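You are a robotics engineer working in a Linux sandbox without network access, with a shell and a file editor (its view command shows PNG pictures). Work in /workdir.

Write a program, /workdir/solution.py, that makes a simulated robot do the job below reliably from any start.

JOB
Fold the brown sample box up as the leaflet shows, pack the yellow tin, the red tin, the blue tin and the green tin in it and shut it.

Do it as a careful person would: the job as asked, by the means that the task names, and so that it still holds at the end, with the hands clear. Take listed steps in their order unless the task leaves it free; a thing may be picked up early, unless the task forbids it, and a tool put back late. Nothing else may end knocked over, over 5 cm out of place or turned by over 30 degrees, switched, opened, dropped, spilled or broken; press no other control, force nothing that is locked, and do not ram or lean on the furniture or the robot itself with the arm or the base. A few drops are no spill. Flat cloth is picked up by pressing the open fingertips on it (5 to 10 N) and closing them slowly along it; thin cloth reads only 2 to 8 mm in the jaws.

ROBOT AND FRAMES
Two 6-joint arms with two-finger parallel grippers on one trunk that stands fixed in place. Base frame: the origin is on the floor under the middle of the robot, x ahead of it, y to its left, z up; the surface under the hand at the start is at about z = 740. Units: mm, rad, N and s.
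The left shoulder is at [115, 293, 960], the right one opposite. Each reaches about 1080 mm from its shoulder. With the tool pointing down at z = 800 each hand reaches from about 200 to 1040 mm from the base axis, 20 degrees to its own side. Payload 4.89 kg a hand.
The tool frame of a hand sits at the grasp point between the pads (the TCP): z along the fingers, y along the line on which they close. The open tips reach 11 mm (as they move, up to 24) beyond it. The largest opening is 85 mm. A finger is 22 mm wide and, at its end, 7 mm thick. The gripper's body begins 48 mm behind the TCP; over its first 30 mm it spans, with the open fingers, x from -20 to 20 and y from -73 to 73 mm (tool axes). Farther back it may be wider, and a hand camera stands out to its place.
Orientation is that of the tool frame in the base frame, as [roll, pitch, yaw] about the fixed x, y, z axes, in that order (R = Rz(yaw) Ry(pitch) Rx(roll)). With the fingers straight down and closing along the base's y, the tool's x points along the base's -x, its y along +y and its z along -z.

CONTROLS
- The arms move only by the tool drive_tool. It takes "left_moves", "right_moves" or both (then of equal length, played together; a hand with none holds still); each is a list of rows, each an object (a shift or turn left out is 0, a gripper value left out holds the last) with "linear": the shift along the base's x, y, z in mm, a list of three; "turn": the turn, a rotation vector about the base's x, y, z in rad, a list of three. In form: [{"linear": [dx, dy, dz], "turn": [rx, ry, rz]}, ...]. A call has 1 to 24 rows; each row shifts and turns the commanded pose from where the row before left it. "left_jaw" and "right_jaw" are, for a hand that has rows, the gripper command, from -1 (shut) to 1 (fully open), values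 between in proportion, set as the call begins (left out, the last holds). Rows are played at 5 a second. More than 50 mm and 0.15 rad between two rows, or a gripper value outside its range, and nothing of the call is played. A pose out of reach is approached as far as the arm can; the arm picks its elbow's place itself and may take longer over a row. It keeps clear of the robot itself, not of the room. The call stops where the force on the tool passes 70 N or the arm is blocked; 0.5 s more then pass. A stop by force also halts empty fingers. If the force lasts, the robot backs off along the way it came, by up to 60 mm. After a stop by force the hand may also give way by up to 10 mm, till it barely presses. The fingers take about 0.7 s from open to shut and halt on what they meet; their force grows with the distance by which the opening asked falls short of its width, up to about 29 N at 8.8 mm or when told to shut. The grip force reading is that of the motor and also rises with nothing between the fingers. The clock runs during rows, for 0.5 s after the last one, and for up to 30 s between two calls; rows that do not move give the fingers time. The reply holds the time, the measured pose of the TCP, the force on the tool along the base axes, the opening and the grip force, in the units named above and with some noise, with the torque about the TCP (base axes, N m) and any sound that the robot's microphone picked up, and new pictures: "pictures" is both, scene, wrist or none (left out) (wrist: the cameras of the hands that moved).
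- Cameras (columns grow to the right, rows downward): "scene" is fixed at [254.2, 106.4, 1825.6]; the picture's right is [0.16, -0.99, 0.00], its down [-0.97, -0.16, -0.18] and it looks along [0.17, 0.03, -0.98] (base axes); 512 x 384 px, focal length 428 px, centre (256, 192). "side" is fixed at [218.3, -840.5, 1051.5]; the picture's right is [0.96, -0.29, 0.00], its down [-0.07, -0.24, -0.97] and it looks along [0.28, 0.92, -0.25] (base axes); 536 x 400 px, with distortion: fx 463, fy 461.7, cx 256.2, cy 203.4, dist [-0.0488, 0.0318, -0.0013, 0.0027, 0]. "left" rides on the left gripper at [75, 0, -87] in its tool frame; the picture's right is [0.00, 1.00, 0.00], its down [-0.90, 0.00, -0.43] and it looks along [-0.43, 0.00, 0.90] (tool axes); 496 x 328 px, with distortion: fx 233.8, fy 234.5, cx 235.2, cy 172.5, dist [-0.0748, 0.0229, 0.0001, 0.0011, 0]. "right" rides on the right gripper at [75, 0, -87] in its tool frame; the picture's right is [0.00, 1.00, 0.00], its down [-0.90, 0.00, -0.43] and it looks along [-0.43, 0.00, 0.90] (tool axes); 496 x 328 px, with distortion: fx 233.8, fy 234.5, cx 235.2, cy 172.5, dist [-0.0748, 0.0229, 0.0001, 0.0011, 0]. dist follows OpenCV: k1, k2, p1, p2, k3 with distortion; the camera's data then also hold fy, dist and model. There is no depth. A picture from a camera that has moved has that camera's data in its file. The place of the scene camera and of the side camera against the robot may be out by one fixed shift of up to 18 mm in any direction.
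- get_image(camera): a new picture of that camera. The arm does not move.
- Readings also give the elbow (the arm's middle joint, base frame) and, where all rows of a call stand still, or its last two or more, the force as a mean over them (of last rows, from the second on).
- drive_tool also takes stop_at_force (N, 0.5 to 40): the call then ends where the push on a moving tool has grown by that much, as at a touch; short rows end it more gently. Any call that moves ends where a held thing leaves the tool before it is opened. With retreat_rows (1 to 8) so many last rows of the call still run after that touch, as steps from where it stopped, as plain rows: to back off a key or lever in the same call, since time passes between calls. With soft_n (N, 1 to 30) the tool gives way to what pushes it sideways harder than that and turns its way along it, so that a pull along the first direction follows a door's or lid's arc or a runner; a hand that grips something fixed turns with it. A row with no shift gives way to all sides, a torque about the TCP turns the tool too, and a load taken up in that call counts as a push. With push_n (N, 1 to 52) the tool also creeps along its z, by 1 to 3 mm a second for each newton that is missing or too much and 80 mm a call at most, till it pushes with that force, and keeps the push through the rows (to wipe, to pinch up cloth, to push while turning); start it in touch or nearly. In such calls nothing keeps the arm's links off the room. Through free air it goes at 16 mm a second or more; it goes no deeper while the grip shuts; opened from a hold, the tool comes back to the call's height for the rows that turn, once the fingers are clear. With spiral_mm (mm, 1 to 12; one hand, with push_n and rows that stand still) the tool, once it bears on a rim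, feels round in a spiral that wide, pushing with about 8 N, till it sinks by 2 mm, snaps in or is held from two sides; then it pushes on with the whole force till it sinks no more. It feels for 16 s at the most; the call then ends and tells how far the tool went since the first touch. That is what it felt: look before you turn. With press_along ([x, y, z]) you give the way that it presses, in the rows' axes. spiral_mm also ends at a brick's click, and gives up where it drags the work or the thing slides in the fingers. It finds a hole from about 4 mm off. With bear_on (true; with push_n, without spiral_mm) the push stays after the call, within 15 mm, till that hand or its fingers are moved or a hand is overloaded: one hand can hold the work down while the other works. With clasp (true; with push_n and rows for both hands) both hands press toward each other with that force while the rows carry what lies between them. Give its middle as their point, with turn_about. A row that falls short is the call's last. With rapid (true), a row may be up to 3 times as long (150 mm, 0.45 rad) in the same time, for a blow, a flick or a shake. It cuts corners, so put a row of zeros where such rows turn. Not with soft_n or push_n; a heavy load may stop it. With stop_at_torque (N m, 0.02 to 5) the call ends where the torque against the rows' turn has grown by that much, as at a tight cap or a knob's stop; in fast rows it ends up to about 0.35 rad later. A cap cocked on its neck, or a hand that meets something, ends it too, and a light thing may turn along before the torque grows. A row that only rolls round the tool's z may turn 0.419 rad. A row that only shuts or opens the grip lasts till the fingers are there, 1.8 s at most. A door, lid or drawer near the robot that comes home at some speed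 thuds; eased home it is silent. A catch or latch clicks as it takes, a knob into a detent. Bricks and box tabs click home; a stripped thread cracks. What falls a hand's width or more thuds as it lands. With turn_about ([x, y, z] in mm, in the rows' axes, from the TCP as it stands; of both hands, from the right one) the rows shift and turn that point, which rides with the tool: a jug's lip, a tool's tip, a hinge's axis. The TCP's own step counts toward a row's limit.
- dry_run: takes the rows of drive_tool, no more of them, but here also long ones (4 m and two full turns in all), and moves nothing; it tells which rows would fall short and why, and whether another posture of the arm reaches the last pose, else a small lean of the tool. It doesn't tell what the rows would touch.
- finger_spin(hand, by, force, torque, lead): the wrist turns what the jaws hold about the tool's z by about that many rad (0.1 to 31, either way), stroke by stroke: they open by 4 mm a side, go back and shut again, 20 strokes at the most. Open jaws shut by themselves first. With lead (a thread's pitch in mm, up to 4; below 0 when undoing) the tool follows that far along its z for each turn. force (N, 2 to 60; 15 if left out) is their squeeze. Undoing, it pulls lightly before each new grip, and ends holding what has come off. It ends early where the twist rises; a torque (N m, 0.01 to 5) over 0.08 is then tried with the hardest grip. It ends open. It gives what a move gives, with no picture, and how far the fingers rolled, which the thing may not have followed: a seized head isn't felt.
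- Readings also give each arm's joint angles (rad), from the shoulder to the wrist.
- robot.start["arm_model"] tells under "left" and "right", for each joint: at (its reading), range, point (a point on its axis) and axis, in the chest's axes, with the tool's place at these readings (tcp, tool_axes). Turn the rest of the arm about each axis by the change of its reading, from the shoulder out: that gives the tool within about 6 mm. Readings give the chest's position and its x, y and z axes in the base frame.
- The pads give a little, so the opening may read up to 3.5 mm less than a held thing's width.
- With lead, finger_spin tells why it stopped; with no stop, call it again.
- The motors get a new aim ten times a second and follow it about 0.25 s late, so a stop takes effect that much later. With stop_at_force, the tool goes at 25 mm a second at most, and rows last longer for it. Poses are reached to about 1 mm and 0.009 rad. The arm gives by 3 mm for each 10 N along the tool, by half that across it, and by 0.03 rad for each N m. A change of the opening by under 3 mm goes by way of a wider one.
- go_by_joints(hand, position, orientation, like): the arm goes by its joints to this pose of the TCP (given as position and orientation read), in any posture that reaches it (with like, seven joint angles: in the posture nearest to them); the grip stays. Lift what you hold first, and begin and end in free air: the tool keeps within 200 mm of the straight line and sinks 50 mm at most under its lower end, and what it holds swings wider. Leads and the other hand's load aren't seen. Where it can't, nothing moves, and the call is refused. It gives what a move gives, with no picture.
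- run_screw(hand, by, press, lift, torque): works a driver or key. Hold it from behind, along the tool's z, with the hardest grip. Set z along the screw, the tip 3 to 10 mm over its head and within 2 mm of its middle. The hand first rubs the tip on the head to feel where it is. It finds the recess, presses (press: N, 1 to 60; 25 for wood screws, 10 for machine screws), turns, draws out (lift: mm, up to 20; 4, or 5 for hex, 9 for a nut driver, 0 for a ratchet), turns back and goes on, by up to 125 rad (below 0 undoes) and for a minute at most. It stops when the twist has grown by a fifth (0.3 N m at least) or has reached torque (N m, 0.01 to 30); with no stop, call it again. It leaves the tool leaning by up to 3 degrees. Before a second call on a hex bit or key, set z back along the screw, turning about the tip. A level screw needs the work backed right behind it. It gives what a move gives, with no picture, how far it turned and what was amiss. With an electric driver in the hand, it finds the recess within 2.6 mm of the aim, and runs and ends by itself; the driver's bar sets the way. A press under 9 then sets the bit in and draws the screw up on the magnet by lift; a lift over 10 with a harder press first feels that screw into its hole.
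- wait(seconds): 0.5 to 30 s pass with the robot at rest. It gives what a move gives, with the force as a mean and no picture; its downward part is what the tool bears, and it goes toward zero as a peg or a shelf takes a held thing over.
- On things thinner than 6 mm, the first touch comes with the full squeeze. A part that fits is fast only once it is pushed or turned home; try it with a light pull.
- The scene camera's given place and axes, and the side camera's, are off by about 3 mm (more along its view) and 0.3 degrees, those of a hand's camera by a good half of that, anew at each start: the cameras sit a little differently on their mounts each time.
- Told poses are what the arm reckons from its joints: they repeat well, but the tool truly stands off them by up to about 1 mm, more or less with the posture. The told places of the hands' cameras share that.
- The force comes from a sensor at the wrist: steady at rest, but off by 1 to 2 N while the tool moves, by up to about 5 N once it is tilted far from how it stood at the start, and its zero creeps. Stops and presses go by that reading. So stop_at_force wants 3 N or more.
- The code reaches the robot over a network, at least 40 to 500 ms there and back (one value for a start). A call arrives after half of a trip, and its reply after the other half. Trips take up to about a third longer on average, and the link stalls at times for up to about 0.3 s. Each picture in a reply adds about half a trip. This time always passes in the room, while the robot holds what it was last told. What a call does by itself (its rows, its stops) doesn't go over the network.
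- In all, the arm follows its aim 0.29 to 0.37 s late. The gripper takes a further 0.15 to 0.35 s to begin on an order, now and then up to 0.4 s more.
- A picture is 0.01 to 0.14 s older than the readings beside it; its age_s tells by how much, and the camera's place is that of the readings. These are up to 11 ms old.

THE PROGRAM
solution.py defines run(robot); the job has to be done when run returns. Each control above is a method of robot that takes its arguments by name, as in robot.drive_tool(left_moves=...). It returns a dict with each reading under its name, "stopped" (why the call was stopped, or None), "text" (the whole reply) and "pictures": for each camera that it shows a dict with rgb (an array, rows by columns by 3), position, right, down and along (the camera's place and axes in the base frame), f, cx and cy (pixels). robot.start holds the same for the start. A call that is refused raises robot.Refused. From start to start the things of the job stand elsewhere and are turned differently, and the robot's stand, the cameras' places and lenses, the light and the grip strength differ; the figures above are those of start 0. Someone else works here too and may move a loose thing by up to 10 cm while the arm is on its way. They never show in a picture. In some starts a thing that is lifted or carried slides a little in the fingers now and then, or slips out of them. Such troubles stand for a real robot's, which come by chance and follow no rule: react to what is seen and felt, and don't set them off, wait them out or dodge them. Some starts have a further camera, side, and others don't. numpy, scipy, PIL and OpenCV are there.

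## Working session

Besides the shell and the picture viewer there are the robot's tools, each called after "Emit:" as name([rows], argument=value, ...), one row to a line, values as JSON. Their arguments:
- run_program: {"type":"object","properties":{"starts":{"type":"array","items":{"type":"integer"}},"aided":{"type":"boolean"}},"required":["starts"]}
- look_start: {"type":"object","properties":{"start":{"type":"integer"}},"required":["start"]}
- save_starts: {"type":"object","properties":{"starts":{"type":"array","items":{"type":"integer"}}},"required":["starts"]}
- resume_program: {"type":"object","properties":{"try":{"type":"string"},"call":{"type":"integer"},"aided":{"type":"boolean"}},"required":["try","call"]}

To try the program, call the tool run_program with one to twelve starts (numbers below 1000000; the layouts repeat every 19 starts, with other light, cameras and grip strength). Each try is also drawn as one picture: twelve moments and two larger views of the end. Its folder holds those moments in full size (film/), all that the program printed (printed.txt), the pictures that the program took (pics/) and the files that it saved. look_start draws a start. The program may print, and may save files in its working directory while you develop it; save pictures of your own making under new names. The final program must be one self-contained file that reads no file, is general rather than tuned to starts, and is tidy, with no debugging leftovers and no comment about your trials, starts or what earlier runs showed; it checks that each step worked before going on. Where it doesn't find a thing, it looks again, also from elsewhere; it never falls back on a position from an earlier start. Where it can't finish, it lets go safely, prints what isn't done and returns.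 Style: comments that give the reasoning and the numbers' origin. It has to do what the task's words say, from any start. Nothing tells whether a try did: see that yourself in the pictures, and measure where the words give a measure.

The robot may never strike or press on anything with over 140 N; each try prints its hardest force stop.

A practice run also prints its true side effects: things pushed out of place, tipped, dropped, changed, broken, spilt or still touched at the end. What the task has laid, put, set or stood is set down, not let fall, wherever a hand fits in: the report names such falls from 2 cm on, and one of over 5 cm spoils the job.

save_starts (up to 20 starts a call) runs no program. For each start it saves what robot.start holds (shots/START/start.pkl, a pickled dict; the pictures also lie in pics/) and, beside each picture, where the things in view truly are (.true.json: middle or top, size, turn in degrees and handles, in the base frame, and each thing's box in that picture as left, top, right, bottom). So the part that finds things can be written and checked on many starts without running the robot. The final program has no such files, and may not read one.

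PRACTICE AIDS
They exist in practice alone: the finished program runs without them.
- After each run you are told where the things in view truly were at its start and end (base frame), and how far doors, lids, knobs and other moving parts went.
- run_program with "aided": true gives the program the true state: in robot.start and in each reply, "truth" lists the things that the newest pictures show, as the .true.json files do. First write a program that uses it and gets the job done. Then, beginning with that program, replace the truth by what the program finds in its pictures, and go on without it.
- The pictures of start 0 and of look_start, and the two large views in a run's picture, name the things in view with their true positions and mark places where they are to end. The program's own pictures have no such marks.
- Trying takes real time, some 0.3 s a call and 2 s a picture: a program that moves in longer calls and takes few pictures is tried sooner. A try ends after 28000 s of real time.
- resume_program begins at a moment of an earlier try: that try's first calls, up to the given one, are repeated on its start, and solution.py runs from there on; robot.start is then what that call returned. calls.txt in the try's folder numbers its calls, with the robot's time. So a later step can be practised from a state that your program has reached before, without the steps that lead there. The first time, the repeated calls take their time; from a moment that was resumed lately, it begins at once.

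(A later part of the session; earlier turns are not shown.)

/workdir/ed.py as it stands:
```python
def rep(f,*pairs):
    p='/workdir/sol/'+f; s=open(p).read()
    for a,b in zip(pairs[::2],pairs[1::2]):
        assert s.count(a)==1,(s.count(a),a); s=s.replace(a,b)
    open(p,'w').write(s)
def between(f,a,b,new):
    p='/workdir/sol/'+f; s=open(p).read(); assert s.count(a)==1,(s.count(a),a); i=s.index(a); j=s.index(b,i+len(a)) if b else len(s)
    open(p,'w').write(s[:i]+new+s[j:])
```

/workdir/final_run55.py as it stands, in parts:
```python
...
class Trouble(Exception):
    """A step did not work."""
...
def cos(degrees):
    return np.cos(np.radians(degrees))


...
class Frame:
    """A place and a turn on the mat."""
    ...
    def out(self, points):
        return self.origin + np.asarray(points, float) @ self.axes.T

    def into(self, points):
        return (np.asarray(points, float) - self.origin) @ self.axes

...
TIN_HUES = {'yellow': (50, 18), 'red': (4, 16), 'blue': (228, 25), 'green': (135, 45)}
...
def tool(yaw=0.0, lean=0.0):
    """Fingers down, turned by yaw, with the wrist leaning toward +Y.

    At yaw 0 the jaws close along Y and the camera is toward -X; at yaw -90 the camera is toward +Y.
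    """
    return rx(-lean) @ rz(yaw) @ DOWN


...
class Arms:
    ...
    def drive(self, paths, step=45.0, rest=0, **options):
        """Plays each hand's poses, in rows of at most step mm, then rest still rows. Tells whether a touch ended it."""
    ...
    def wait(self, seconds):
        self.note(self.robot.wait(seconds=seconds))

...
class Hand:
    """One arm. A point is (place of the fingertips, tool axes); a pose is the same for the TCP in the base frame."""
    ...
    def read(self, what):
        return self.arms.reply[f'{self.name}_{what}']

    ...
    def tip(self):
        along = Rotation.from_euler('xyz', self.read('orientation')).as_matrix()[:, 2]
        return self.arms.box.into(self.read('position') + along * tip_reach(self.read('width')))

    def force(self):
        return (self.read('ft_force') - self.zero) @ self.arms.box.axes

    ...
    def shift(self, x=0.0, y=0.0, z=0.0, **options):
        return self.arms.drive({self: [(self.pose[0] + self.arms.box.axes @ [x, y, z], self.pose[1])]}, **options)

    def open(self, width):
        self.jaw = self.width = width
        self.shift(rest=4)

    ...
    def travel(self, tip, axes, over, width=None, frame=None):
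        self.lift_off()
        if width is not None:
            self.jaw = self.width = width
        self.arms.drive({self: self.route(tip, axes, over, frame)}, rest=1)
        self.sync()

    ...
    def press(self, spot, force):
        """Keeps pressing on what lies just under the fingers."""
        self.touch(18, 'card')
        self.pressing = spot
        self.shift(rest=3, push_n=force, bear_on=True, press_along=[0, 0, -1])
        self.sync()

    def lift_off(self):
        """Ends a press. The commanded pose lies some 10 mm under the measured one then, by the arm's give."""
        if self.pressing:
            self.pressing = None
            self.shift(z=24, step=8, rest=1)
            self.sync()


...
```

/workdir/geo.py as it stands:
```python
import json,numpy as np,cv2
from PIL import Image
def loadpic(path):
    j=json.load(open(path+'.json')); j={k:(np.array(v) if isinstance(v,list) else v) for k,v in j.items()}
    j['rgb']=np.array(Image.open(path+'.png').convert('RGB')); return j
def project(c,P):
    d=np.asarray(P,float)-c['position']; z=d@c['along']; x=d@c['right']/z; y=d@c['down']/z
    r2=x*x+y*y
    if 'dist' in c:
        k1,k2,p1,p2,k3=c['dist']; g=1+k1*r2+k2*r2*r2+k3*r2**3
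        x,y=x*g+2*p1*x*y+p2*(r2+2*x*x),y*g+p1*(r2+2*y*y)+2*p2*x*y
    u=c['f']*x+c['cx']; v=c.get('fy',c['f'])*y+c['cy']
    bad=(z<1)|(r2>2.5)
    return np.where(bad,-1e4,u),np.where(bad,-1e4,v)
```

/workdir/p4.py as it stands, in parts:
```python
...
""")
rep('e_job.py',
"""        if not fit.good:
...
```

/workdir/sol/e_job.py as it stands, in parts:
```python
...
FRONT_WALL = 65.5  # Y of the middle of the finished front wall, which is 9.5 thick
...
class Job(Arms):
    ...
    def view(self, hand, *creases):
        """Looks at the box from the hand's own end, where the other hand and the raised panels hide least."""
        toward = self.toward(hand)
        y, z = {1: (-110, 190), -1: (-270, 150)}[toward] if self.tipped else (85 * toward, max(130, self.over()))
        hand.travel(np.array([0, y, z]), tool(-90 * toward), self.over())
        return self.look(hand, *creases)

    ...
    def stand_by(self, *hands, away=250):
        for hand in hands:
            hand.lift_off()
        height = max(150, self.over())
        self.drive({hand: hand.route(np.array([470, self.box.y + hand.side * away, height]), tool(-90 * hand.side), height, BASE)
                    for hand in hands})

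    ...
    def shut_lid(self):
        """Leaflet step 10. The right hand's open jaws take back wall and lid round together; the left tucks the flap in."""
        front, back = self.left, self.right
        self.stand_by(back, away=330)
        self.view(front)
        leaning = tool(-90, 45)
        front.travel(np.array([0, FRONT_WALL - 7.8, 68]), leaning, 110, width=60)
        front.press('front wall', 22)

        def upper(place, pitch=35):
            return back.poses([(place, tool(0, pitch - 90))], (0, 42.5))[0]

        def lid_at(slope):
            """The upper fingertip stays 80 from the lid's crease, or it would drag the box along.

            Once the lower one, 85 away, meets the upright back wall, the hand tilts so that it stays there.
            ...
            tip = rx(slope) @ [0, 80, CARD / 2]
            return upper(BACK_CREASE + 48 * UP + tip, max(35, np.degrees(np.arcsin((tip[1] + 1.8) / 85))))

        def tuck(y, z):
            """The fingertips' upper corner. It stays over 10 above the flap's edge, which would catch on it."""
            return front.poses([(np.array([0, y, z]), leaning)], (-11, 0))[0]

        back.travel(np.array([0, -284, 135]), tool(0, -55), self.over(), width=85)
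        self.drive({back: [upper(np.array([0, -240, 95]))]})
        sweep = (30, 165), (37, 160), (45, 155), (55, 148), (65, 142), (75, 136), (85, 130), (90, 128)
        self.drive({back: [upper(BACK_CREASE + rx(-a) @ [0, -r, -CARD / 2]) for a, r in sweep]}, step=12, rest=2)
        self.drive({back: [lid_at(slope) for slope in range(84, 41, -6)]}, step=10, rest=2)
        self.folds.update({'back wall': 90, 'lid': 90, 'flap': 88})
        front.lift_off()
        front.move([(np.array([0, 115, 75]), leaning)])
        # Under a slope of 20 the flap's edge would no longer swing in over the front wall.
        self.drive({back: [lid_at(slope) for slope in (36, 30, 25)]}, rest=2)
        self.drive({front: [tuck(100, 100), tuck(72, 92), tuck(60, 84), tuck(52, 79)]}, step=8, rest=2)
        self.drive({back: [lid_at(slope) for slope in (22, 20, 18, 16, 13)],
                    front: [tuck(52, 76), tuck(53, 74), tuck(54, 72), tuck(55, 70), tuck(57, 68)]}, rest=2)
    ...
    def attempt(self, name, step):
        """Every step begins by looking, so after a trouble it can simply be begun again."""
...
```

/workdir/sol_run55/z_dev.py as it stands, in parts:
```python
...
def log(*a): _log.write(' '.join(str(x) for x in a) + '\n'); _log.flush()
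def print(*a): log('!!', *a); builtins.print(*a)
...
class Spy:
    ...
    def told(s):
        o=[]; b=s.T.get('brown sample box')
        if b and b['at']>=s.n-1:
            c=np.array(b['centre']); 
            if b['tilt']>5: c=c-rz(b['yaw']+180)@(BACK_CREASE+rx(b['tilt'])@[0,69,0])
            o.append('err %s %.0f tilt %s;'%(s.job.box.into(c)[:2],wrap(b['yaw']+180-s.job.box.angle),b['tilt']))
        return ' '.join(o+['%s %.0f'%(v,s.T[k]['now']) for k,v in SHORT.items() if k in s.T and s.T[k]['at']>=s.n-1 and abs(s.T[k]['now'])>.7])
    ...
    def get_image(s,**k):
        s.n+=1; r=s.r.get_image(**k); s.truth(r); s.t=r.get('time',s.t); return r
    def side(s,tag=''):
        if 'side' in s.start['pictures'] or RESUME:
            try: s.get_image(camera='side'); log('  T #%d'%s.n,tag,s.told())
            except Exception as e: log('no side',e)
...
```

```bash
cd /workdir; python - <<'E'
from PIL import Image
import numpy as np
from geo import loadpic,project
ims=[]
for n in (424,426,428,430):
    p=loadpic(f'runs/056_start235/pics/{n}_side'); u,v=project(p,np.array([470,-95,790.])); u=int(u);v=int(v)
    ims.append(Image.fromarray(p['rgb']).crop((u-80,v-80,u+80,v+50)).resize((640,520),Image.LANCZOS))
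W=Image.new('RGB',(1280,1040))
for k,i in enumerate(ims): W.paste(i,((k%2)*640,(k//2)*520))
W.save('v/a.png')
E
```

```text
(no output)
```

View /workdir/v/a.png

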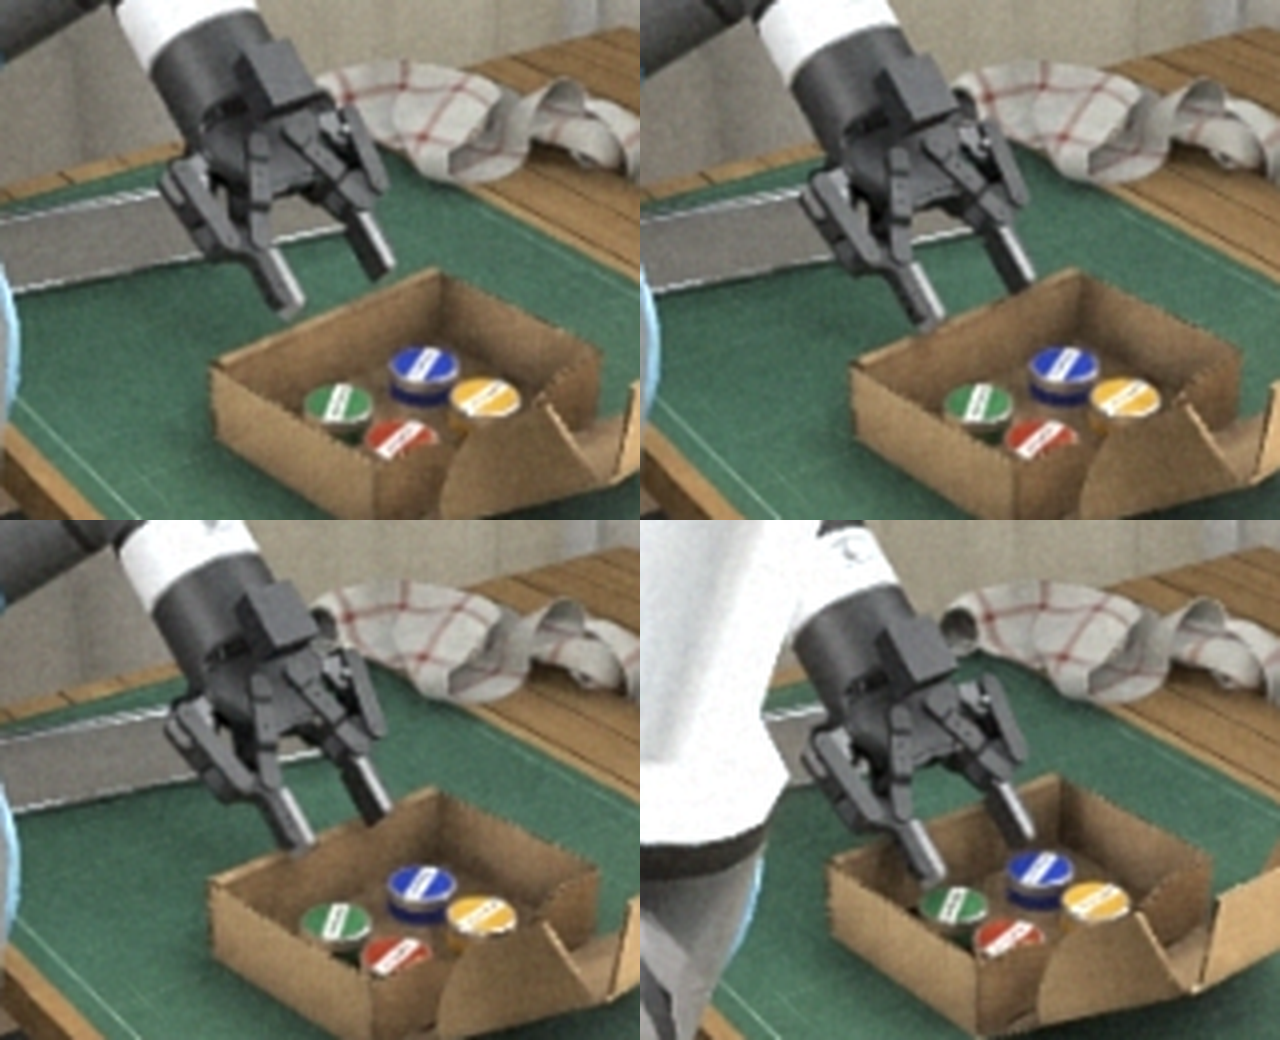

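```bash
cd /workdir; cat > extra.py <<'E'
def run(robot):
    sp=Spy(robot); job=Job(sp); sp.job=job
    job.box=Frame(470,-159,5)
    job.mounts={'left': [0.55, -2.83, -0.86], 'right': [1.03, -1.45, 4.42]}
    job.folds.update({'front wall':90,'wall top':88,'inner wall':92,'back wall':33,'flap':60})
    for s in(1,-1): job.folds.update({('side',s):90,('front ear',s):90,('back ear',s):86,('wing',s):97})
    job.packed=set(TIN_HUES); job.left.jaw=job.left.width=50; job.right.jaw=job.right.width=30
    h=job.left; out=[]
    def true():
        sp.get_image(camera='side'); b=sp.T['brown sample box']; return Frame(*b['centre'][:2],b['yaw']+180)
    try:
        job.stand_by(job.right,away=330)
        for lean,d in [(45,0),(45,2),(45,3.5),(45,5),(45,6.5),(45,8),(45,-1),(45,-2),(45,-3),(56,2),(56,0),(56,-2),(56,-4),(56,-7),(56,5)]:
            job.box=true(); b0=job.box
            h.travel(np.array([0,FRONT_WALL+d-11*cos(lean),68]),tool(-90,lean),75,width=60)
            h.press('w',22); t0=h.tip(); f0=h.force(); job.wait(2); b=true()
            out.append('lean %d d %.1f: tip %s F %s -> tip %s F %s w %.1f box moved %s tilt %s %s'%(lean,d,t0,f0.round(),h.tip(),h.force().round(),h.read('width'),b0.into(b.origin)[:2],sp.T['brown sample box']['tilt'],'still' in job.reply['text']))
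            h.lift_off()
    except Exception: print(traceback.format_exc())
    builtins.print('\n'.join(out))
E
./mk dev
```

```text
1461 solution.py
```

Emit:
resume_program(try="055_start235", call=366, aided=true)

```text
start 235: the program ran to its end; ended at 943 s after 109 calls; force stops 0; side effects: none; picture: runs/057_start235/film.png
truly, at the start (base frame, mm): brown sample box middle [417.0, -208.0, 741.0], turned 152.0 degrees; yellow tin middle [373.0, 172.0, 754.0], turned -122.0 degrees; brown sample box inside top [416.0, -209.0, 743.0], turned 152.0 degrees; red tin middle [444.0, 174.0, 754.0], turned -108.0 degrees; blue tin middle [508.0, 144.0, 754.0], turned -94.0 degrees; green tin middle [579.0, 145.0, 754.0], turned -80.0 degrees; sample box leaflet middle [846.0, -217.0, 873.0], turned -108.0 degrees; brown sample box left front ear middle [559.0, -175.0, 741.0], turned to -0.0 degrees (shut 90.0, open 0.0); brown sample box left side middle [515.0, -259.0, 741.0], turned to -0.0 degrees (shut 90.0, open 0.0); brown sample box left back ear middle [472.0, -341.0, 741.0], turned to 0.0 degrees (shut 90.0, open 0.0); brown sample box front wall middle [460.0, -125.0, 741.0], turned to -0.0 degrees (shut 90.0, open 0.0); brown sample box wall top middle [473.0, -101.0, 741.0], turned to -0.0 degrees (shut 90.0, open 0.0); checked towel middle [776.0, 143.0, 760.0], its own corners [[819.0, 24.0, 741.0], [868.0, 79.0, 741.0], [669.0, 241.0, 743.0], [787.0, 135.0, 785.0]], 22% lying open; sample tray middle [476.0, 159.0, 744.0], turned -102.0 degrees; brown sample box inner wall middle [486.0, -77.0, 741.0], turned to -0.0 degrees (shut 90.0, open 0.0); brown sample box back wall middle [374.0, -290.0, 741.0], turned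 to -0.0 degrees (shut 90.0, open 0.0)
truly, at the end (base frame, mm): brown sample box middle [476.0, -142.0, 741.0], turned -174.0 degrees; yellow tin middle [508.0, -138.0, 753.0], turned -167.0 degrees; brown sample box inside top [476.0, -143.0, 743.0], turned -174.0 degrees; red tin middle [443.0, -145.0, 753.0], turned -163.0 degrees; blue tin middle [504.0, -98.0, 753.0], turned -147.0 degrees; green tin middle [439.0, -105.0, 753.0], turned -134.0 degrees; brown sample box wall top middle [469.0, -76.0, 789.0], turned to 91.9 degrees (shut 90.0, open 0.0); brown sample box front wall middle [469.0, -73.0, 766.0], turned to 89.4 degrees (shut 90.0, open 0.0); brown sample box inner wall middle [470.0, -80.0, 766.0], turned to 87.2 degrees (shut 90.0, open 0.0); brown sample box right side middle [390.0, -150.0, 766.0], turned to 89.4 degrees (shut 90.0, open 0.0); brown sample box left side middle [562.0, -133.0, 766.0], turned to 90.6 degrees (shut 90.0, open 0.0); brown sample box lid flap middle [499.0, -363.0, 848.0], turned to 58.2 degrees (shut 90.0, open 0.0); brown sample box right back ear middle [423.0, -214.0, 766.0], turned to 88.6 degrees (shut 90.0, open 0.0); brown sample box left back ear middle [542.0, -202.0, 765.0], turned to 88.4 degrees (shut 90.0, open 0.0); brown sample box back wall middle [485.0, -231.0, 754.0], turned to 31.3 degrees (shut 90.0, open 0.0); brown sample box right lid wing middle [413.0, -309.0, 815.0], turned to 97.5 degrees (shut 90.0, open 0.0)
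truly, parts that move: brown sample box left front ear turns from 90 (shut) to 0 (open) degrees: -0 at the start, -0 to -0 on the way, -0 at the end; brown sample box left side turns from 90 (shut) to 0 (open) degrees: -0 at the start, -0 to 90.7 on the way, 90.6 at the end; brown sample box left back ear turns from 90 (shut) to 0 (open) degrees: 0 at the start, 0 to 88.5 on the way, 88.4 at the end; brown sample box front wall turns from 90 (shut) to 0 (open) degrees: -0 at the start, -0 to 90.5 on the way, 89.4 at the end; brown sample box wall top turns from 90 (shut) to 0 (open) degrees: -0 at the start, -0 to 91.9 on the way, 91.9 at the end; brown sample box inner wall turns from 90 (shut) to 0 (open) degrees: -0 at the start, -0 to 94.1 on the way, 87.2 at the end; brown sample box back wall turns from 90 (shut) to 0 (open) degrees: -0 at the start, -0 to 39.5 on the way, 31.3 at the end; brown sample box right side turns from 90 (shut) to 0 (open) degrees: 89 at the start, 89 to 89.4 on the way, 89.4 at the end
lean 45 d 0.0: tip [-0.3 58.1 58.3] F [-0.  0. 20.] -> tip [-0.2 58.  58.2] F [-1.  1. 22.] w 61.6 box moved [0. 0.] tilt 0 True
lean 45 d 2.0: tip [-0.3 59.3 58.6] F [-2. -0. 20.] -> tip [-0.2 59.3 58.6] F [-2. -0. 20.] w 60.8 box moved [0. 0.] tilt 0 True
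lean 45 d 3.5: tip [ 0.7 61.4 58. ] F [-1.  0. 20.] -> tip [ 0.6 61.4 56.9] F [ 0.  1. 22.] w 61.2 box moved [-0.1 -1. ] tilt 0 True
lean 45 d 5.0: tip [ 1.  63.3 56.9] F [-2.  1. 21.] -> tip [ 1.1 63.3 56.9] F [-1.  0. 21.] w 60.8 box moved [0. 0.] tilt 0 True
lean 45 d 6.5: tip [ 1.1 65.7 53.4] F [-2.  5. 20.] -> tip [ 1.1 66.4 52.4] F [-1.  5. 21.] w 61.6 box moved [0. 0.] tilt 0 True
lean 45 d 8.0: tip [ 1.  66.7 51.8] F [-1.  5. 17.] -> tip [ 1.  67.2 51.1] F [-1.  5. 20.] w 61.2 box moved [-0.1 -1. ] tilt 0 True
lean 45 d -1.0: tip [ 0.7 56.6 58.5] F [-1.  0. 22.] -> tip [ 0.8 56.5 58.5] F [-1. -0. 22.] w 60.8 box moved [0. 0.] tilt 0 True
lean 45 d -2.0: tip [ 0.8 55.7 58.5] F [-1.  0. 20.] -> tip [ 0.9 55.8 58.5] F [-1. -0. 20.] w 60.8 box moved [0. 0.] tilt 0 True
lean 45 d -3.0: tip [ 1.  54.  52.8] F [-0. -3. 11.] -> tip [ 0.7 54.7 36. ] F [-1. -1.  8.] w 60.0 box moved [-0.3  7.1] tilt 22 True
lean 56 d 2.0: tip [-0.1 61.3 59.6] F [-0. -1. 20.] -> tip [-0.1 61.3 59.6] F [-1. -0. 21.] w 60.4 box moved [0. 0.] tilt 0 True
lean 56 d 0.0: tip [ 0.1 59.8 59.6] F [-1. -0. 18.] -> tip [ 0.2 59.8 59.5] F [-0. -0. 21.] w 60.4 box moved [0. 0.] tilt 0 True
lean 56 d -2.0: tip [ 0.6 56.4 59.1] F [ 0. -0. 20.] -> tip [ 0.6 56.4 59.1] F [ 0. -0. 20.] w 60.4 box moved [0. 0.] tilt 0 True
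lean 56 d -4.0: tip [-0.2 55.8 58.7] F [-1. -0. 19.] -> tip [-0.1 55.7 58.6] F [-2. -0. 20.] w 60.4 box moved [0. 0.] tilt 0 True
lean 56 d -7.0: tip [ 0.  51.9 55.9] F [-1. -1. 19.] -> tip [ 0.1 52.2 55.8] F [ 1. -2. 20.] w 60.4 box moved [0. 0.] tilt 0 True
lean 56 d 5.0: tip [-0.1 64.9 58.1] F [-1. -1. 21.] -> tip [-0.1 65.  58.1] F [-0. -1. 21.] w 60.4 box moved [0. 0.] tilt 0 True
```

```bash
cd /workdir; python - <<'E'
from ed import rep
rep('e_job.py',"""        front.travel(np.array([0, FRONT_WALL - 7.8, 68]), leaning, 110, width=60)
""","""        # The fingertips' lower corner, 7.8 from their middle, bears on the outer wall; the inner one would give under it.
        front.travel(np.array([0, FRONT_WALL + 3 - 7.8, 68]), leaning, 110, width=60)
""")
rep('e_job.py',"""        self.drive({back: [upper(np.array([0, -240, 95]))]})
""","""        self.drive({back: [upper(np.array([0, -240, 95]))]})
        if front.force()[2] < 12:  # unheld, the box would be shoved along by its lid
            raise Trouble('the left hand has slipped off the front wall')
""")
E
cat > extra.py <<'E'
def run(robot):
    sp=Spy(robot); job=Job(sp); sp.job=job
    is235=abs(robot.start['time']-785.8)<10
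    job.box=Frame(470,-159,5) if is235 else Frame(390,-54,6)
    job.mounts={'left': [0.55, -2.83, -0.86], 'right': [1.03, -1.45, 4.42]} if is235 else {'left': [-0.36, -0.78, 3.39], 'right': [0.47, -0.76, 1.05]}
    job.folds.update({'front wall':90,'wall top':88,'inner wall':92,'back wall':33,'flap':60})
    for s in(1,-1): job.folds.update({('side',s):90,('front ear',s):90,('back ear',s):86,('wing',s):97})
    job.packed=set(TIN_HUES); job.left.jaw=job.left.width=50; job.right.jaw=job.right.width=30
    # first a deliberate miss, to exercise the new check and the recovery; then the real thing
    global FRONT_WALL
    try:
        job.view(job.left); log('pre', sp.told())
        _press=Hand.press; n=[0]
        def press(self,spot,force):
            n[0]+=1
            if n[0]==1: self.shift(y=-4.5,rest=2)
            _press(self,spot,force)
        Hand.press=press
        job.attempt('shut',job.shut_lid); sp.side()
    except Exception: print(traceback.format_exc())
    builtins.print(''.join(l[:170].rstrip()+'\n' for l in open('log.txt')))
E
./mk dev
```

```text
1465 solution.py
```

Emit:
resume_program(try="055_start235", call=366, aided=true)

```text
start 235: the program ran to its end; ended at 864 s after 38 calls; force stops 0; side effects: none; picture: runs/058_start235/film.png
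truly, at the start (base frame, mm): brown sample box middle [417.0, -208.0, 741.0], turned 152.0 degrees; yellow tin middle [373.0, 172.0, 754.0], turned -122.0 degrees; brown sample box inside top [416.0, -209.0, 743.0], turned 152.0 degrees; red tin middle [444.0, 174.0, 754.0], turned -108.0 degrees; blue tin middle [508.0, 144.0, 754.0], turned -94.0 degrees; green tin middle [579.0, 145.0, 754.0], turned -80.0 degrees; sample box leaflet middle [846.0, -217.0, 873.0], turned -108.0 degrees; brown sample box left front ear middle [559.0, -175.0, 741.0], turned to -0.0 degrees (shut 90.0, open 0.0); brown sample box left side middle [515.0, -259.0, 741.0], turned to -0.0 degrees (shut 90.0, open 0.0); brown sample box left back ear middle [472.0, -341.0, 741.0], turned to 0.0 degrees (shut 90.0, open 0.0); brown sample box front wall middle [460.0, -125.0, 741.0], turned to -0.0 degrees (shut 90.0, open 0.0); brown sample box wall top middle [473.0, -101.0, 741.0], turned to -0.0 degrees (shut 90.0, open 0.0); checked towel middle [776.0, 143.0, 760.0], its own corners [[819.0, 24.0, 741.0], [868.0, 79.0, 741.0], [669.0, 241.0, 743.0], [787.0, 135.0, 785.0]], 22% lying open; sample tray middle [476.0, 159.0, 744.0], turned -102.0 degrees; brown sample box inner wall middle [486.0, -77.0, 741.0], turned to -0.0 degrees (shut 90.0, open 0.0); brown sample box back wall middle [374.0, -290.0, 741.0], turned to -0.0 degrees (shut 90.0, open 0.0)
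truly, at the end (base frame, mm): brown sample box middle [477.0, -135.0, 741.0], turned -173.0 degrees; yellow tin middle [508.0, -131.0, 753.0], turned -165.0 degrees; brown sample box inside top [477.0, -137.0, 743.0], turned -173.0 degrees; red tin middle [444.0, -139.0, 753.0], turned -162.0 degrees; blue tin middle [503.0, -92.0, 753.0], turned -146.0 degrees; green tin middle [438.0, -100.0, 753.0], turned -130.0 degrees; brown sample box lid middle [478.0, -143.0, 796.0], turned to 87.1 degrees (shut 90.0, open 0.0); brown sample box back wall middle [485.0, -205.0, 766.0], turned to 86.9 degrees (shut 90.0, open 0.0); brown sample box right back ear middle [425.0, -208.0, 766.0], turned to 89.3 degrees (shut 90.0, open 0.0); brown sample box left back ear middle [544.0, -194.0, 765.0], turned to 89.4 degrees (shut 90.0, open 0.0); brown sample box right lid wing middle [398.0, -148.0, 779.0], turned to 96.9 degrees (shut 90.0, open 0.0); brown sample box left lid wing middle [556.0, -129.0, 779.0], turned to 97.1 degrees (shut 90.0, open 0.0); brown sample box right side middle [391.0, -146.0, 766.0], turned to 89.1 degrees (shut 90.0, open 0.0); brown sample box left side middle [563.0, -125.0, 766.0], turned to 90.3 degrees (shut 90.0, open 0.0); brown sample box lid flap middle [470.0, -79.0, 783.0], turned to 90.9 degrees (shut 90.0, open 0.0); brown sample box wall top middle [469.0, -70.0, 790.0], turned to 87.1 degrees (shut 90.0, open 0.0)
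truly, parts that move: brown sample box left front ear turns from 90 (shut) to 0 (open) degrees: -0 at the start, -0 to -0 on the way, -0 at the end; brown sample box left side turns from 90 (shut) to 0 (open) degrees: -0 at the start, -0 to 90.7 on the way, 90.3 at the end; brown sample box left back ear turns from 90 (shut) to 0 (open) degrees: 0 at the start, 0 to 90 on the way, 89.4 at the end; brown sample box front wall turns from 90 (shut) to 0 (open) degrees: -0 at the start, -0 to 90.6 on the way, 89.4 at the end; brown sample box wall top turns from 90 (shut) to 0 (open) degrees: -0 at the start, -0 to 87.2 on the way, 87.1 at the end; brown sample box inner wall turns from 90 (shut) to 0 (open) degrees: -0 at the start, -0 to 94.1 on the way, 92 at the end; brown sample box back wall turns from 90 (shut) to 0 (open) degrees: -0 at the start, -0 to 90.5 on the way, 86.9 at the end; brown sample box right side turns from 90 (shut) to 0 (open) degrees: 89 at the start, 89 to 89.1 on the way, 89.1 at the end
 |l [ 0.5 55.6 58.4] F[0 0 1] w60.4 touch
#9 t800 press:587/press |l [ 0.8 54.4 52.7] F[ 0 -4 12] w60.8
#10 t804 travel:568/shut_lid |r [   0.1 -284.3  135.1] F[ 0  2 -1] w85.2 o[0 0 8]
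#11 t806 shut_lid:1286/_run_code |r [  -0.2 -264.2   60.6] F[ 0  2 -1] w85.2 o[ 0 -1  8]
!! Trying to shut: the left hand has slipped off the front wall
#12 t808 rise:575/let_go |r [  -0.  -264.1  167.5] F[0 0 0] w85.2 o[ 0 -2  8]
#13 t811 stand_by:832/let_go |r [ -52.7 -397.3  167.9] F[-1  1  0] w85.2 o[0 0 8]
#14 t813 lift_off:594/rise |l [ 0.6 56.2 56.6] F[ 0  0 -1] w60.4
#15 t814 rise:575/let_go |l [ -0.4  56.2 166.9] F[0 0 1] w60.4
#16 t817 stand_by:832/let_go |l [ 38.1 398.1 166.8] F[0 0 0] w60.4
#17 t819 stand_by:832/shut_lid |r [ -45.1 -327.2  167.3] F[-1  0  0] w85.2
#18 t822 travel:568/view |l [ -0.9  84.2 166.7] F[1 0 0] w60.4
  L #19 left (475.2 -138.8 6.6) gap 20.3 n133 0.97   | T err [1.  1.7] 0 tilt 0; S+ 91 S- 89 FW 89 WT 87 IW 92 be+ 88 be- 89 Lid -2 w- 98 Fl 58
#20 t825 travel:568/shut_lid |l [ 0.3 61.3 68.1] F[0 0 0] w60.4
#21 t827 touch:580/press |l [ 0.2 61.9 59. ] F[ 0 -1  2] w60.4 touch
#22 t829 press:587/press |l [ 1.3 62.1 58.1] F[-1 -2 19] w64.3
#23 t833 travel:568/shut_lid |r [   0.1 -284.   135.4] F[ 0  2 -1] w85.2 o[ 0 -1 21]
#24 t834 shut_lid:1286/_run_code |r [   0.  -264.7   59.7] F[ 0  2 -1] w85.2 o[ 0 -1 22]
#25 t839 shut_lid:1290/_run_code |r [  0.2 -94.9  94.6] F[ 0  1 -1] w85.2 o[ 1  5 20]
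#26 t842 shut_lid:1291/_run_code |r [  0.3 -41.4  74.7] F[1 0 1] w85.2 o[ 0  5 20]
#27 t843 lift_off:594/shut_lid |l [ 0.3 61.3 63.2] F[ 1 -1  0] w60.4 left-tool
#28 t845 lift_off:594/shut_lid |l [ 1.4 62.2 80.6] F[1 0 0] w60.4
#29 t846 shut_lid:1294/_run_code |l [  0.  114.8  75.7] F[1 0 0] w60.4
#30 t848 shut_lid:1296/_run_code |r [  0.6 -35.1  64.4] F[1 1 1] w85.2
#31 t851 shut_lid:1297/_run_code |l [-0.2 59.  71.4] F[1 3 0] w60.4
#32 t853 shut_lid:1298/_run_code |l [-0.1 64.7 60. ] F[ 1  2 -1] w60.4 |r [  0.5 -32.6  56.1] F[0 0 4] w86.0
#33 t854 shut_lid:1300/_run_code |l [ -0.3 116.5  82. ] F[ 1 -1  0] w60.4
#34 t857 shut_lid:1301/_run_code |r [  0.8 -30.3  45.8] F[-3  1 15] w85.6
#35 t858 shut_lid:1302/_run_code |r [  -0.2 -100.8  150.4] F[0 1 0] w85.2
#36 t860 stand_by:832/shut_lid |l [ 23.3 247.5 149.8] F[1 0 1] w60.4
#37 t864 travel:568/shut_lid |r [ -0.5 -71.  130.7] F[0 1 0] w85.2
  L #38 right (476.7 -136.3 7.0) gap 4.0 n279 1.00   Lid=87~0 BW=87~0 | T err [0.5 1.2] -0 tilt 0; S+ 90 S- 89 WT 87 be+ 89 be- 89 BW 87 Lid 87 w+ 97 w- 97 Fl 91
```

```bash
cd /workdir; for f in runs/04[01]*/log.txt; do if grep -q "press:.*shut_lid" $f; then echo "$f: $(grep 'shut_lid' $f | grep -v stand_by | grep -v travel | tail -2 | head -1 | sed 's/.*|r//') $(grep 'L #' $f | tail -1 | sed 's/.*n[0-9]* //' | cut -c1-150)"; fi; done | cut -c1-220; cat tlid2.py; sed -n 1,64p sol/c_things.py
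```

```text
runs/040_start15/log.txt:  [  0.6 -30.5  40.3] F[-1  1  0] w85.1   1.00   Lid=99~15 BW=86~1 | T err [ 1.2 -1.4] -1 tilt 0; S+ 90 S- 89 fe- 90 FW 89 WT 88 IW 91 be- 89 BW 87 Lid 91 w- 97 Fl 88
runs/041_start11/log.txt:  [  0.1 -30.3  40.5] F[0 1 3] w85.1   1.00   Lid=99~15 BW=87~0 | T err [-0.2  0.4] 0 tilt 0; S- 89 fe+ 90 fe- 90 FW 89 WT 91 IW 88 be- 89 Lid 91 w- 97 Fl 88
runs/041_start13/log.txt:  [  1.1 -30.8  40.6] F[0 1 1] w85.3   1.00   Lid=98~15 BW=87~0 | T err [1.2 0.4] -0 tilt 0; S- 89 fe+ 90 fe- 90 FW 89 WT 91 IW 88 be- 89 Lid 92 w- 97 Fl 88
runs/041_start16/log.txt:  [  1.5 -29.6  39.5] F[0 1 2] w85.1   1.00   Lid=99~15 BW=87~0 | T err [ 0.3 -0.8] 0 tilt 0; S- 89 fe+ 90 fe- 90 FW 89 WT 87 IW 92 be- 89 Lid 92 w- 96 Fl 87
runs/041_start18/log.txt:  [  0.1 -30.   40.4] F[0 1 2] w85.3   1.00   Lid=100~15 BW=86~1 | T err [ 1.7 -0.7] -0 tilt 0; S- 89 fe+ 90 fe- 90 FW 89 WT 86 IW 93 be- 89 Lid 91 w- 97 Fl 88
runs/041_start23/log.txt:  [  1.7 -30.1  41. ] F[1 0 2] w85.1   0.99   Lid=98~15 BW=87~0 | T err [ 1.5 -2.1] -0 tilt 0; S- 89 fe+ 90 fe- 90 FW 89 WT 85 IW 94 be- 89 Lid 90 w- 97 Fl 89
runs/041_start24/log.txt:  [  0.4 -30.3  40. ] F[0 0 3] w85.1   1.00   Lid=94~17 BW=86~1 | T err [1.2 0.2] 0 tilt 0; S- 89 fe+ 90 fe- 90 FW 89 WT 91 IW 88 be- 89 Lid 92 w- 98 Fl 88
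runs/041_start25/log.txt:  [  0.8 -30.4  40.5] F[0 1 2] w85.1   1.00   Lid=99~15 BW=87~1 | T err [ 1.5 -2.6] 0 tilt 0; S- 89 fe+ 90 fe- 90 FW 89 WT 87 IW 92 be- 89 Lid 92 w- 97 Fl 88
runs/041_start28/log.txt:  [  0.7 -30.7  40.3] F[0 1 3] w85.2   0.99   Lid=97~15 BW=88~0 | T err [-0.6  0.5] -0 tilt 0; S+ 91 fe+ 90 fe- 90 FW 89 WT 88 IW 91 be+ 90 Lid 92 w+ 97 Fl 88
runs/041_start31/log.txt:  [  0.  -30.2  40.5] F[1 1 2] w85.2   1.00   Lid=97~15 BW=88~0 | T err [0.4 0.8] 0 tilt 0; S- 89 fe+ 90 fe- 90 FW 89 WT 91 IW 88 be- 89 Lid 91 w- 98 Fl 88
runs/041_start40/log.txt:  [  1.  -30.2  40.8] F[0 0 2] w85.2   1.00   Lid=97~15 BW=87~1 | T err [ 0.8 -1.7] -0 tilt 0; S- 89 fe+ 90 fe- 90 FW 89 WT 87 IW 92 be- 89 Lid 92 w- 97 Fl 88
runs/041_start45/log.txt:  [  1.2 -30.3  41. ] F[-1  1  1] w85.2   1.00   Lid=98~15 BW=87~0 | T err [ 0.4 -2.2] -0 tilt 0; S- 89 fe+ 90 fe- 90 FW 89 WT 87 IW 92 be- 89 Lid 91 w- 98 Fl 88
runs/041_start52/log.txt:  [  0.4 -30.8  41. ] F[-1  0  2] w85.2   1.00   Lid=99~16 BW=86~1 | T err [-0.4  1.2] -0 tilt 0; S- 89 fe+ 90 fe- 90 FW 89 WT 90 IW 89 be- 89 Lid 91 w- 97 Fl 88
import sys
from tset import *
from geo import loadpic
from mont import mont,Image
exec(''.join(open('sol/'+f).read() for f in ('a_base.py','b_vision.py')))
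F={**dict.fromkeys(PANELS,0.0),'front wall':90,'wall top':88,'inner wall':92,'back wall':90,'lid':90,'flap':88}
for s in (1,-1): F.update({('side',s):90,('front ear',s):90,('back ear',s):86,('wing',s):97})
ims=[]
for run in sorted(glob.glob(sys.argv[1])):
    I=images(run); ks=sorted(I); k=ks[-1]
    p=Picture(loadpic(I[k]),'right'); guess=Frame(p.place[0]-17,p.place[1]+170,6)
    fr=search_box(p,card_shape(F),guess,120,np.arange(-9,10,3)); fr=Fit([p],fr,F).frame
    folds=dict(F)
    for c in ('lid','back wall'): folds[c]=search_fold([p],fr,folds,False,c)
    f=Fit([p],fr,folds,False,('lid','back wall'))
    print(run[-3:],'sum %.1f'%(f.folds['lid']+f.folds['back wall']),f.hits,round(f.share,2),end=' | ')
    a=loadpic(I[ks[-2]])['rgb'][110:290,130:350]; b=p.data['rgb'][80:260,110:370]
    i=np.hstack([a,b]).copy(); cv2.putText(i,run[-3:],(2,14),0,.5,(255,0,0),1); ims.append(i)
Image.fromarray(mont(ims,3)).save('v/a.png')


# Each lid's hue and its spread, in the order of packing. The yellow runs from ochre in shade to lemon in glare.
TIN_HUES = {'yellow': (50, 18), 'red': (4, 16), 'blue': (228, 25), 'green': (135, 45)}
TIN_TOP = 23.0  # a tin is 20 high and stands on the tray (4), in the box (2.6) or on the mat
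TIN_CELL = 1.5  # of the top views in which tins are sought


def match_lid(view, radius):
    """How well a top view correlates, within the radius round each place, with a tin's lid at its best turn.

    The lid is a coloured disc of radius 18 with a white stripe 11 wide across it.
    """
    x, y = np.mgrid[-15:16, -15:16] * TIN_CELL
    window = np.hypot(x, y) < radius

    def mean(image, weight=1):
        return cv2.matchTemplate(image, (weight * window / window.sum()).astype(np.float32), cv2.TM_CCORR)

    disc = 1.0 * (np.hypot(x, y) < 17.7)
    lids = [cv2.GaussianBlur(disc * (np.abs(x * cos(a) + y * sin(a)) > 5.5), (0, 0), 1) for a in range(0, 180, 15)]
    best = np.max([mean(view, (lid - lid[window].mean()) / lid[window].std()) for lid in lids], 0)
    return best / np.sqrt(np.abs(mean(view ** 2) - mean(view) ** 2) + 5e-5)


def find_tin(picture, colour, middle, half, top=TIN_TOP):
    """The best match for a tin's lid near middle, as (score, place in the base frame); 1 is a perfect score."""
    hue, saturation, value = np.moveaxis(cv2.cvtColor(picture.rgb / 255, cv2.COLOR_RGB2HSV), 2, 0)
    wanted, spread = TIN_HUES[colour]
    strength = saturation * np.clip(1.5 - np.abs(wrap(hue - wanted)) / spread, 0, 1) * (value > 0.15)
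    view, vivid = (picture.top_view(image, middle, half, TIN_CELL, top) for image in (strength, (strength * value) ** 1.5))
    # Within its metal rim a lid looks the same on any ground, even on its own hue. From afar the rim
    # is lost, and the lid shows by being more vivid than the ground.
    scores = (match_lid(view, 20.5) + match_lid(vivid, 26)) / 2
    scores *= np.clip(cv2.blur(view, (21, 21))[15:-15, 15:-15] / 0.12, 0, 1)  # a faint tint is no tin
    index = np.array(np.unravel_index(scores.argmax(), scores.shape))
    return scores.max(), np.array([*(middle[:2] + (index - np.array(scores.shape) // 2) * TIN_CELL), TABLE])


class Mat:
    """How far each place on the mat is from its edge and from other things than the box."""

    MIDDLE, HALF, CELL = np.array([500.0, -150.0]), np.array([400, 650]), 5

    def __init__(self, pictures, frame, shape):
        green = np.any([p.top_view(p.mat, self.MIDDLE, self.HALF, self.CELL) > 0.5 for p in pictures], 0).astype(np.uint8)
        green = cv2.morphologyEx(green, cv2.MORPH_OPEN, np.ones((2, 2)))
        box = cv2.dilate(fill(green.shape, [self.cells(frame.out(c))[:, ::-1] for c in shape]), np.ones((5, 5)))
        # Closing bridges the lines printed on the mat; the hull cuts off where the box overhangs its edge.
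        joined = cv2.morphologyEx(green | box, cv2.MORPH_CLOSE, np.ones((4, 4)))
        parts = cv2.connectedComponents(cv2.morphologyEx(joined, cv2.MORPH_OPEN, np.ones((5, 5))))[1]
        free = (parts == parts[tuple(self.cells(frame.origin).astype(int))]).astype(np.uint8)
        free &= fill(free.shape, [np.argwhere(free & green)[:, ::-1]])
        inward, outward = (cv2.distanceTransform(part, cv2.DIST_L2, 5) for part in (free, 1 - free))
        self.distance = self.CELL * (inward - outward)
        self.widest = self.MIDDLE - self.HALF + self.CELL * np.argwhere(self.distance > self.distance.max() - 8).mean(0)

    def cells(self, points):
        return (points[..., :2] - self.MIDDLE + self.HALF) / self.CELL

    def room(self, points):
        """The distance at base-frame points; below 0 off the free mat."""
        cells = np.clip(np.round(self.cells(points)).astype(int), 0, np.array(self.distance.shape) - 1)
        return self.distance[cells[..., 0], cells[..., 1]]
```

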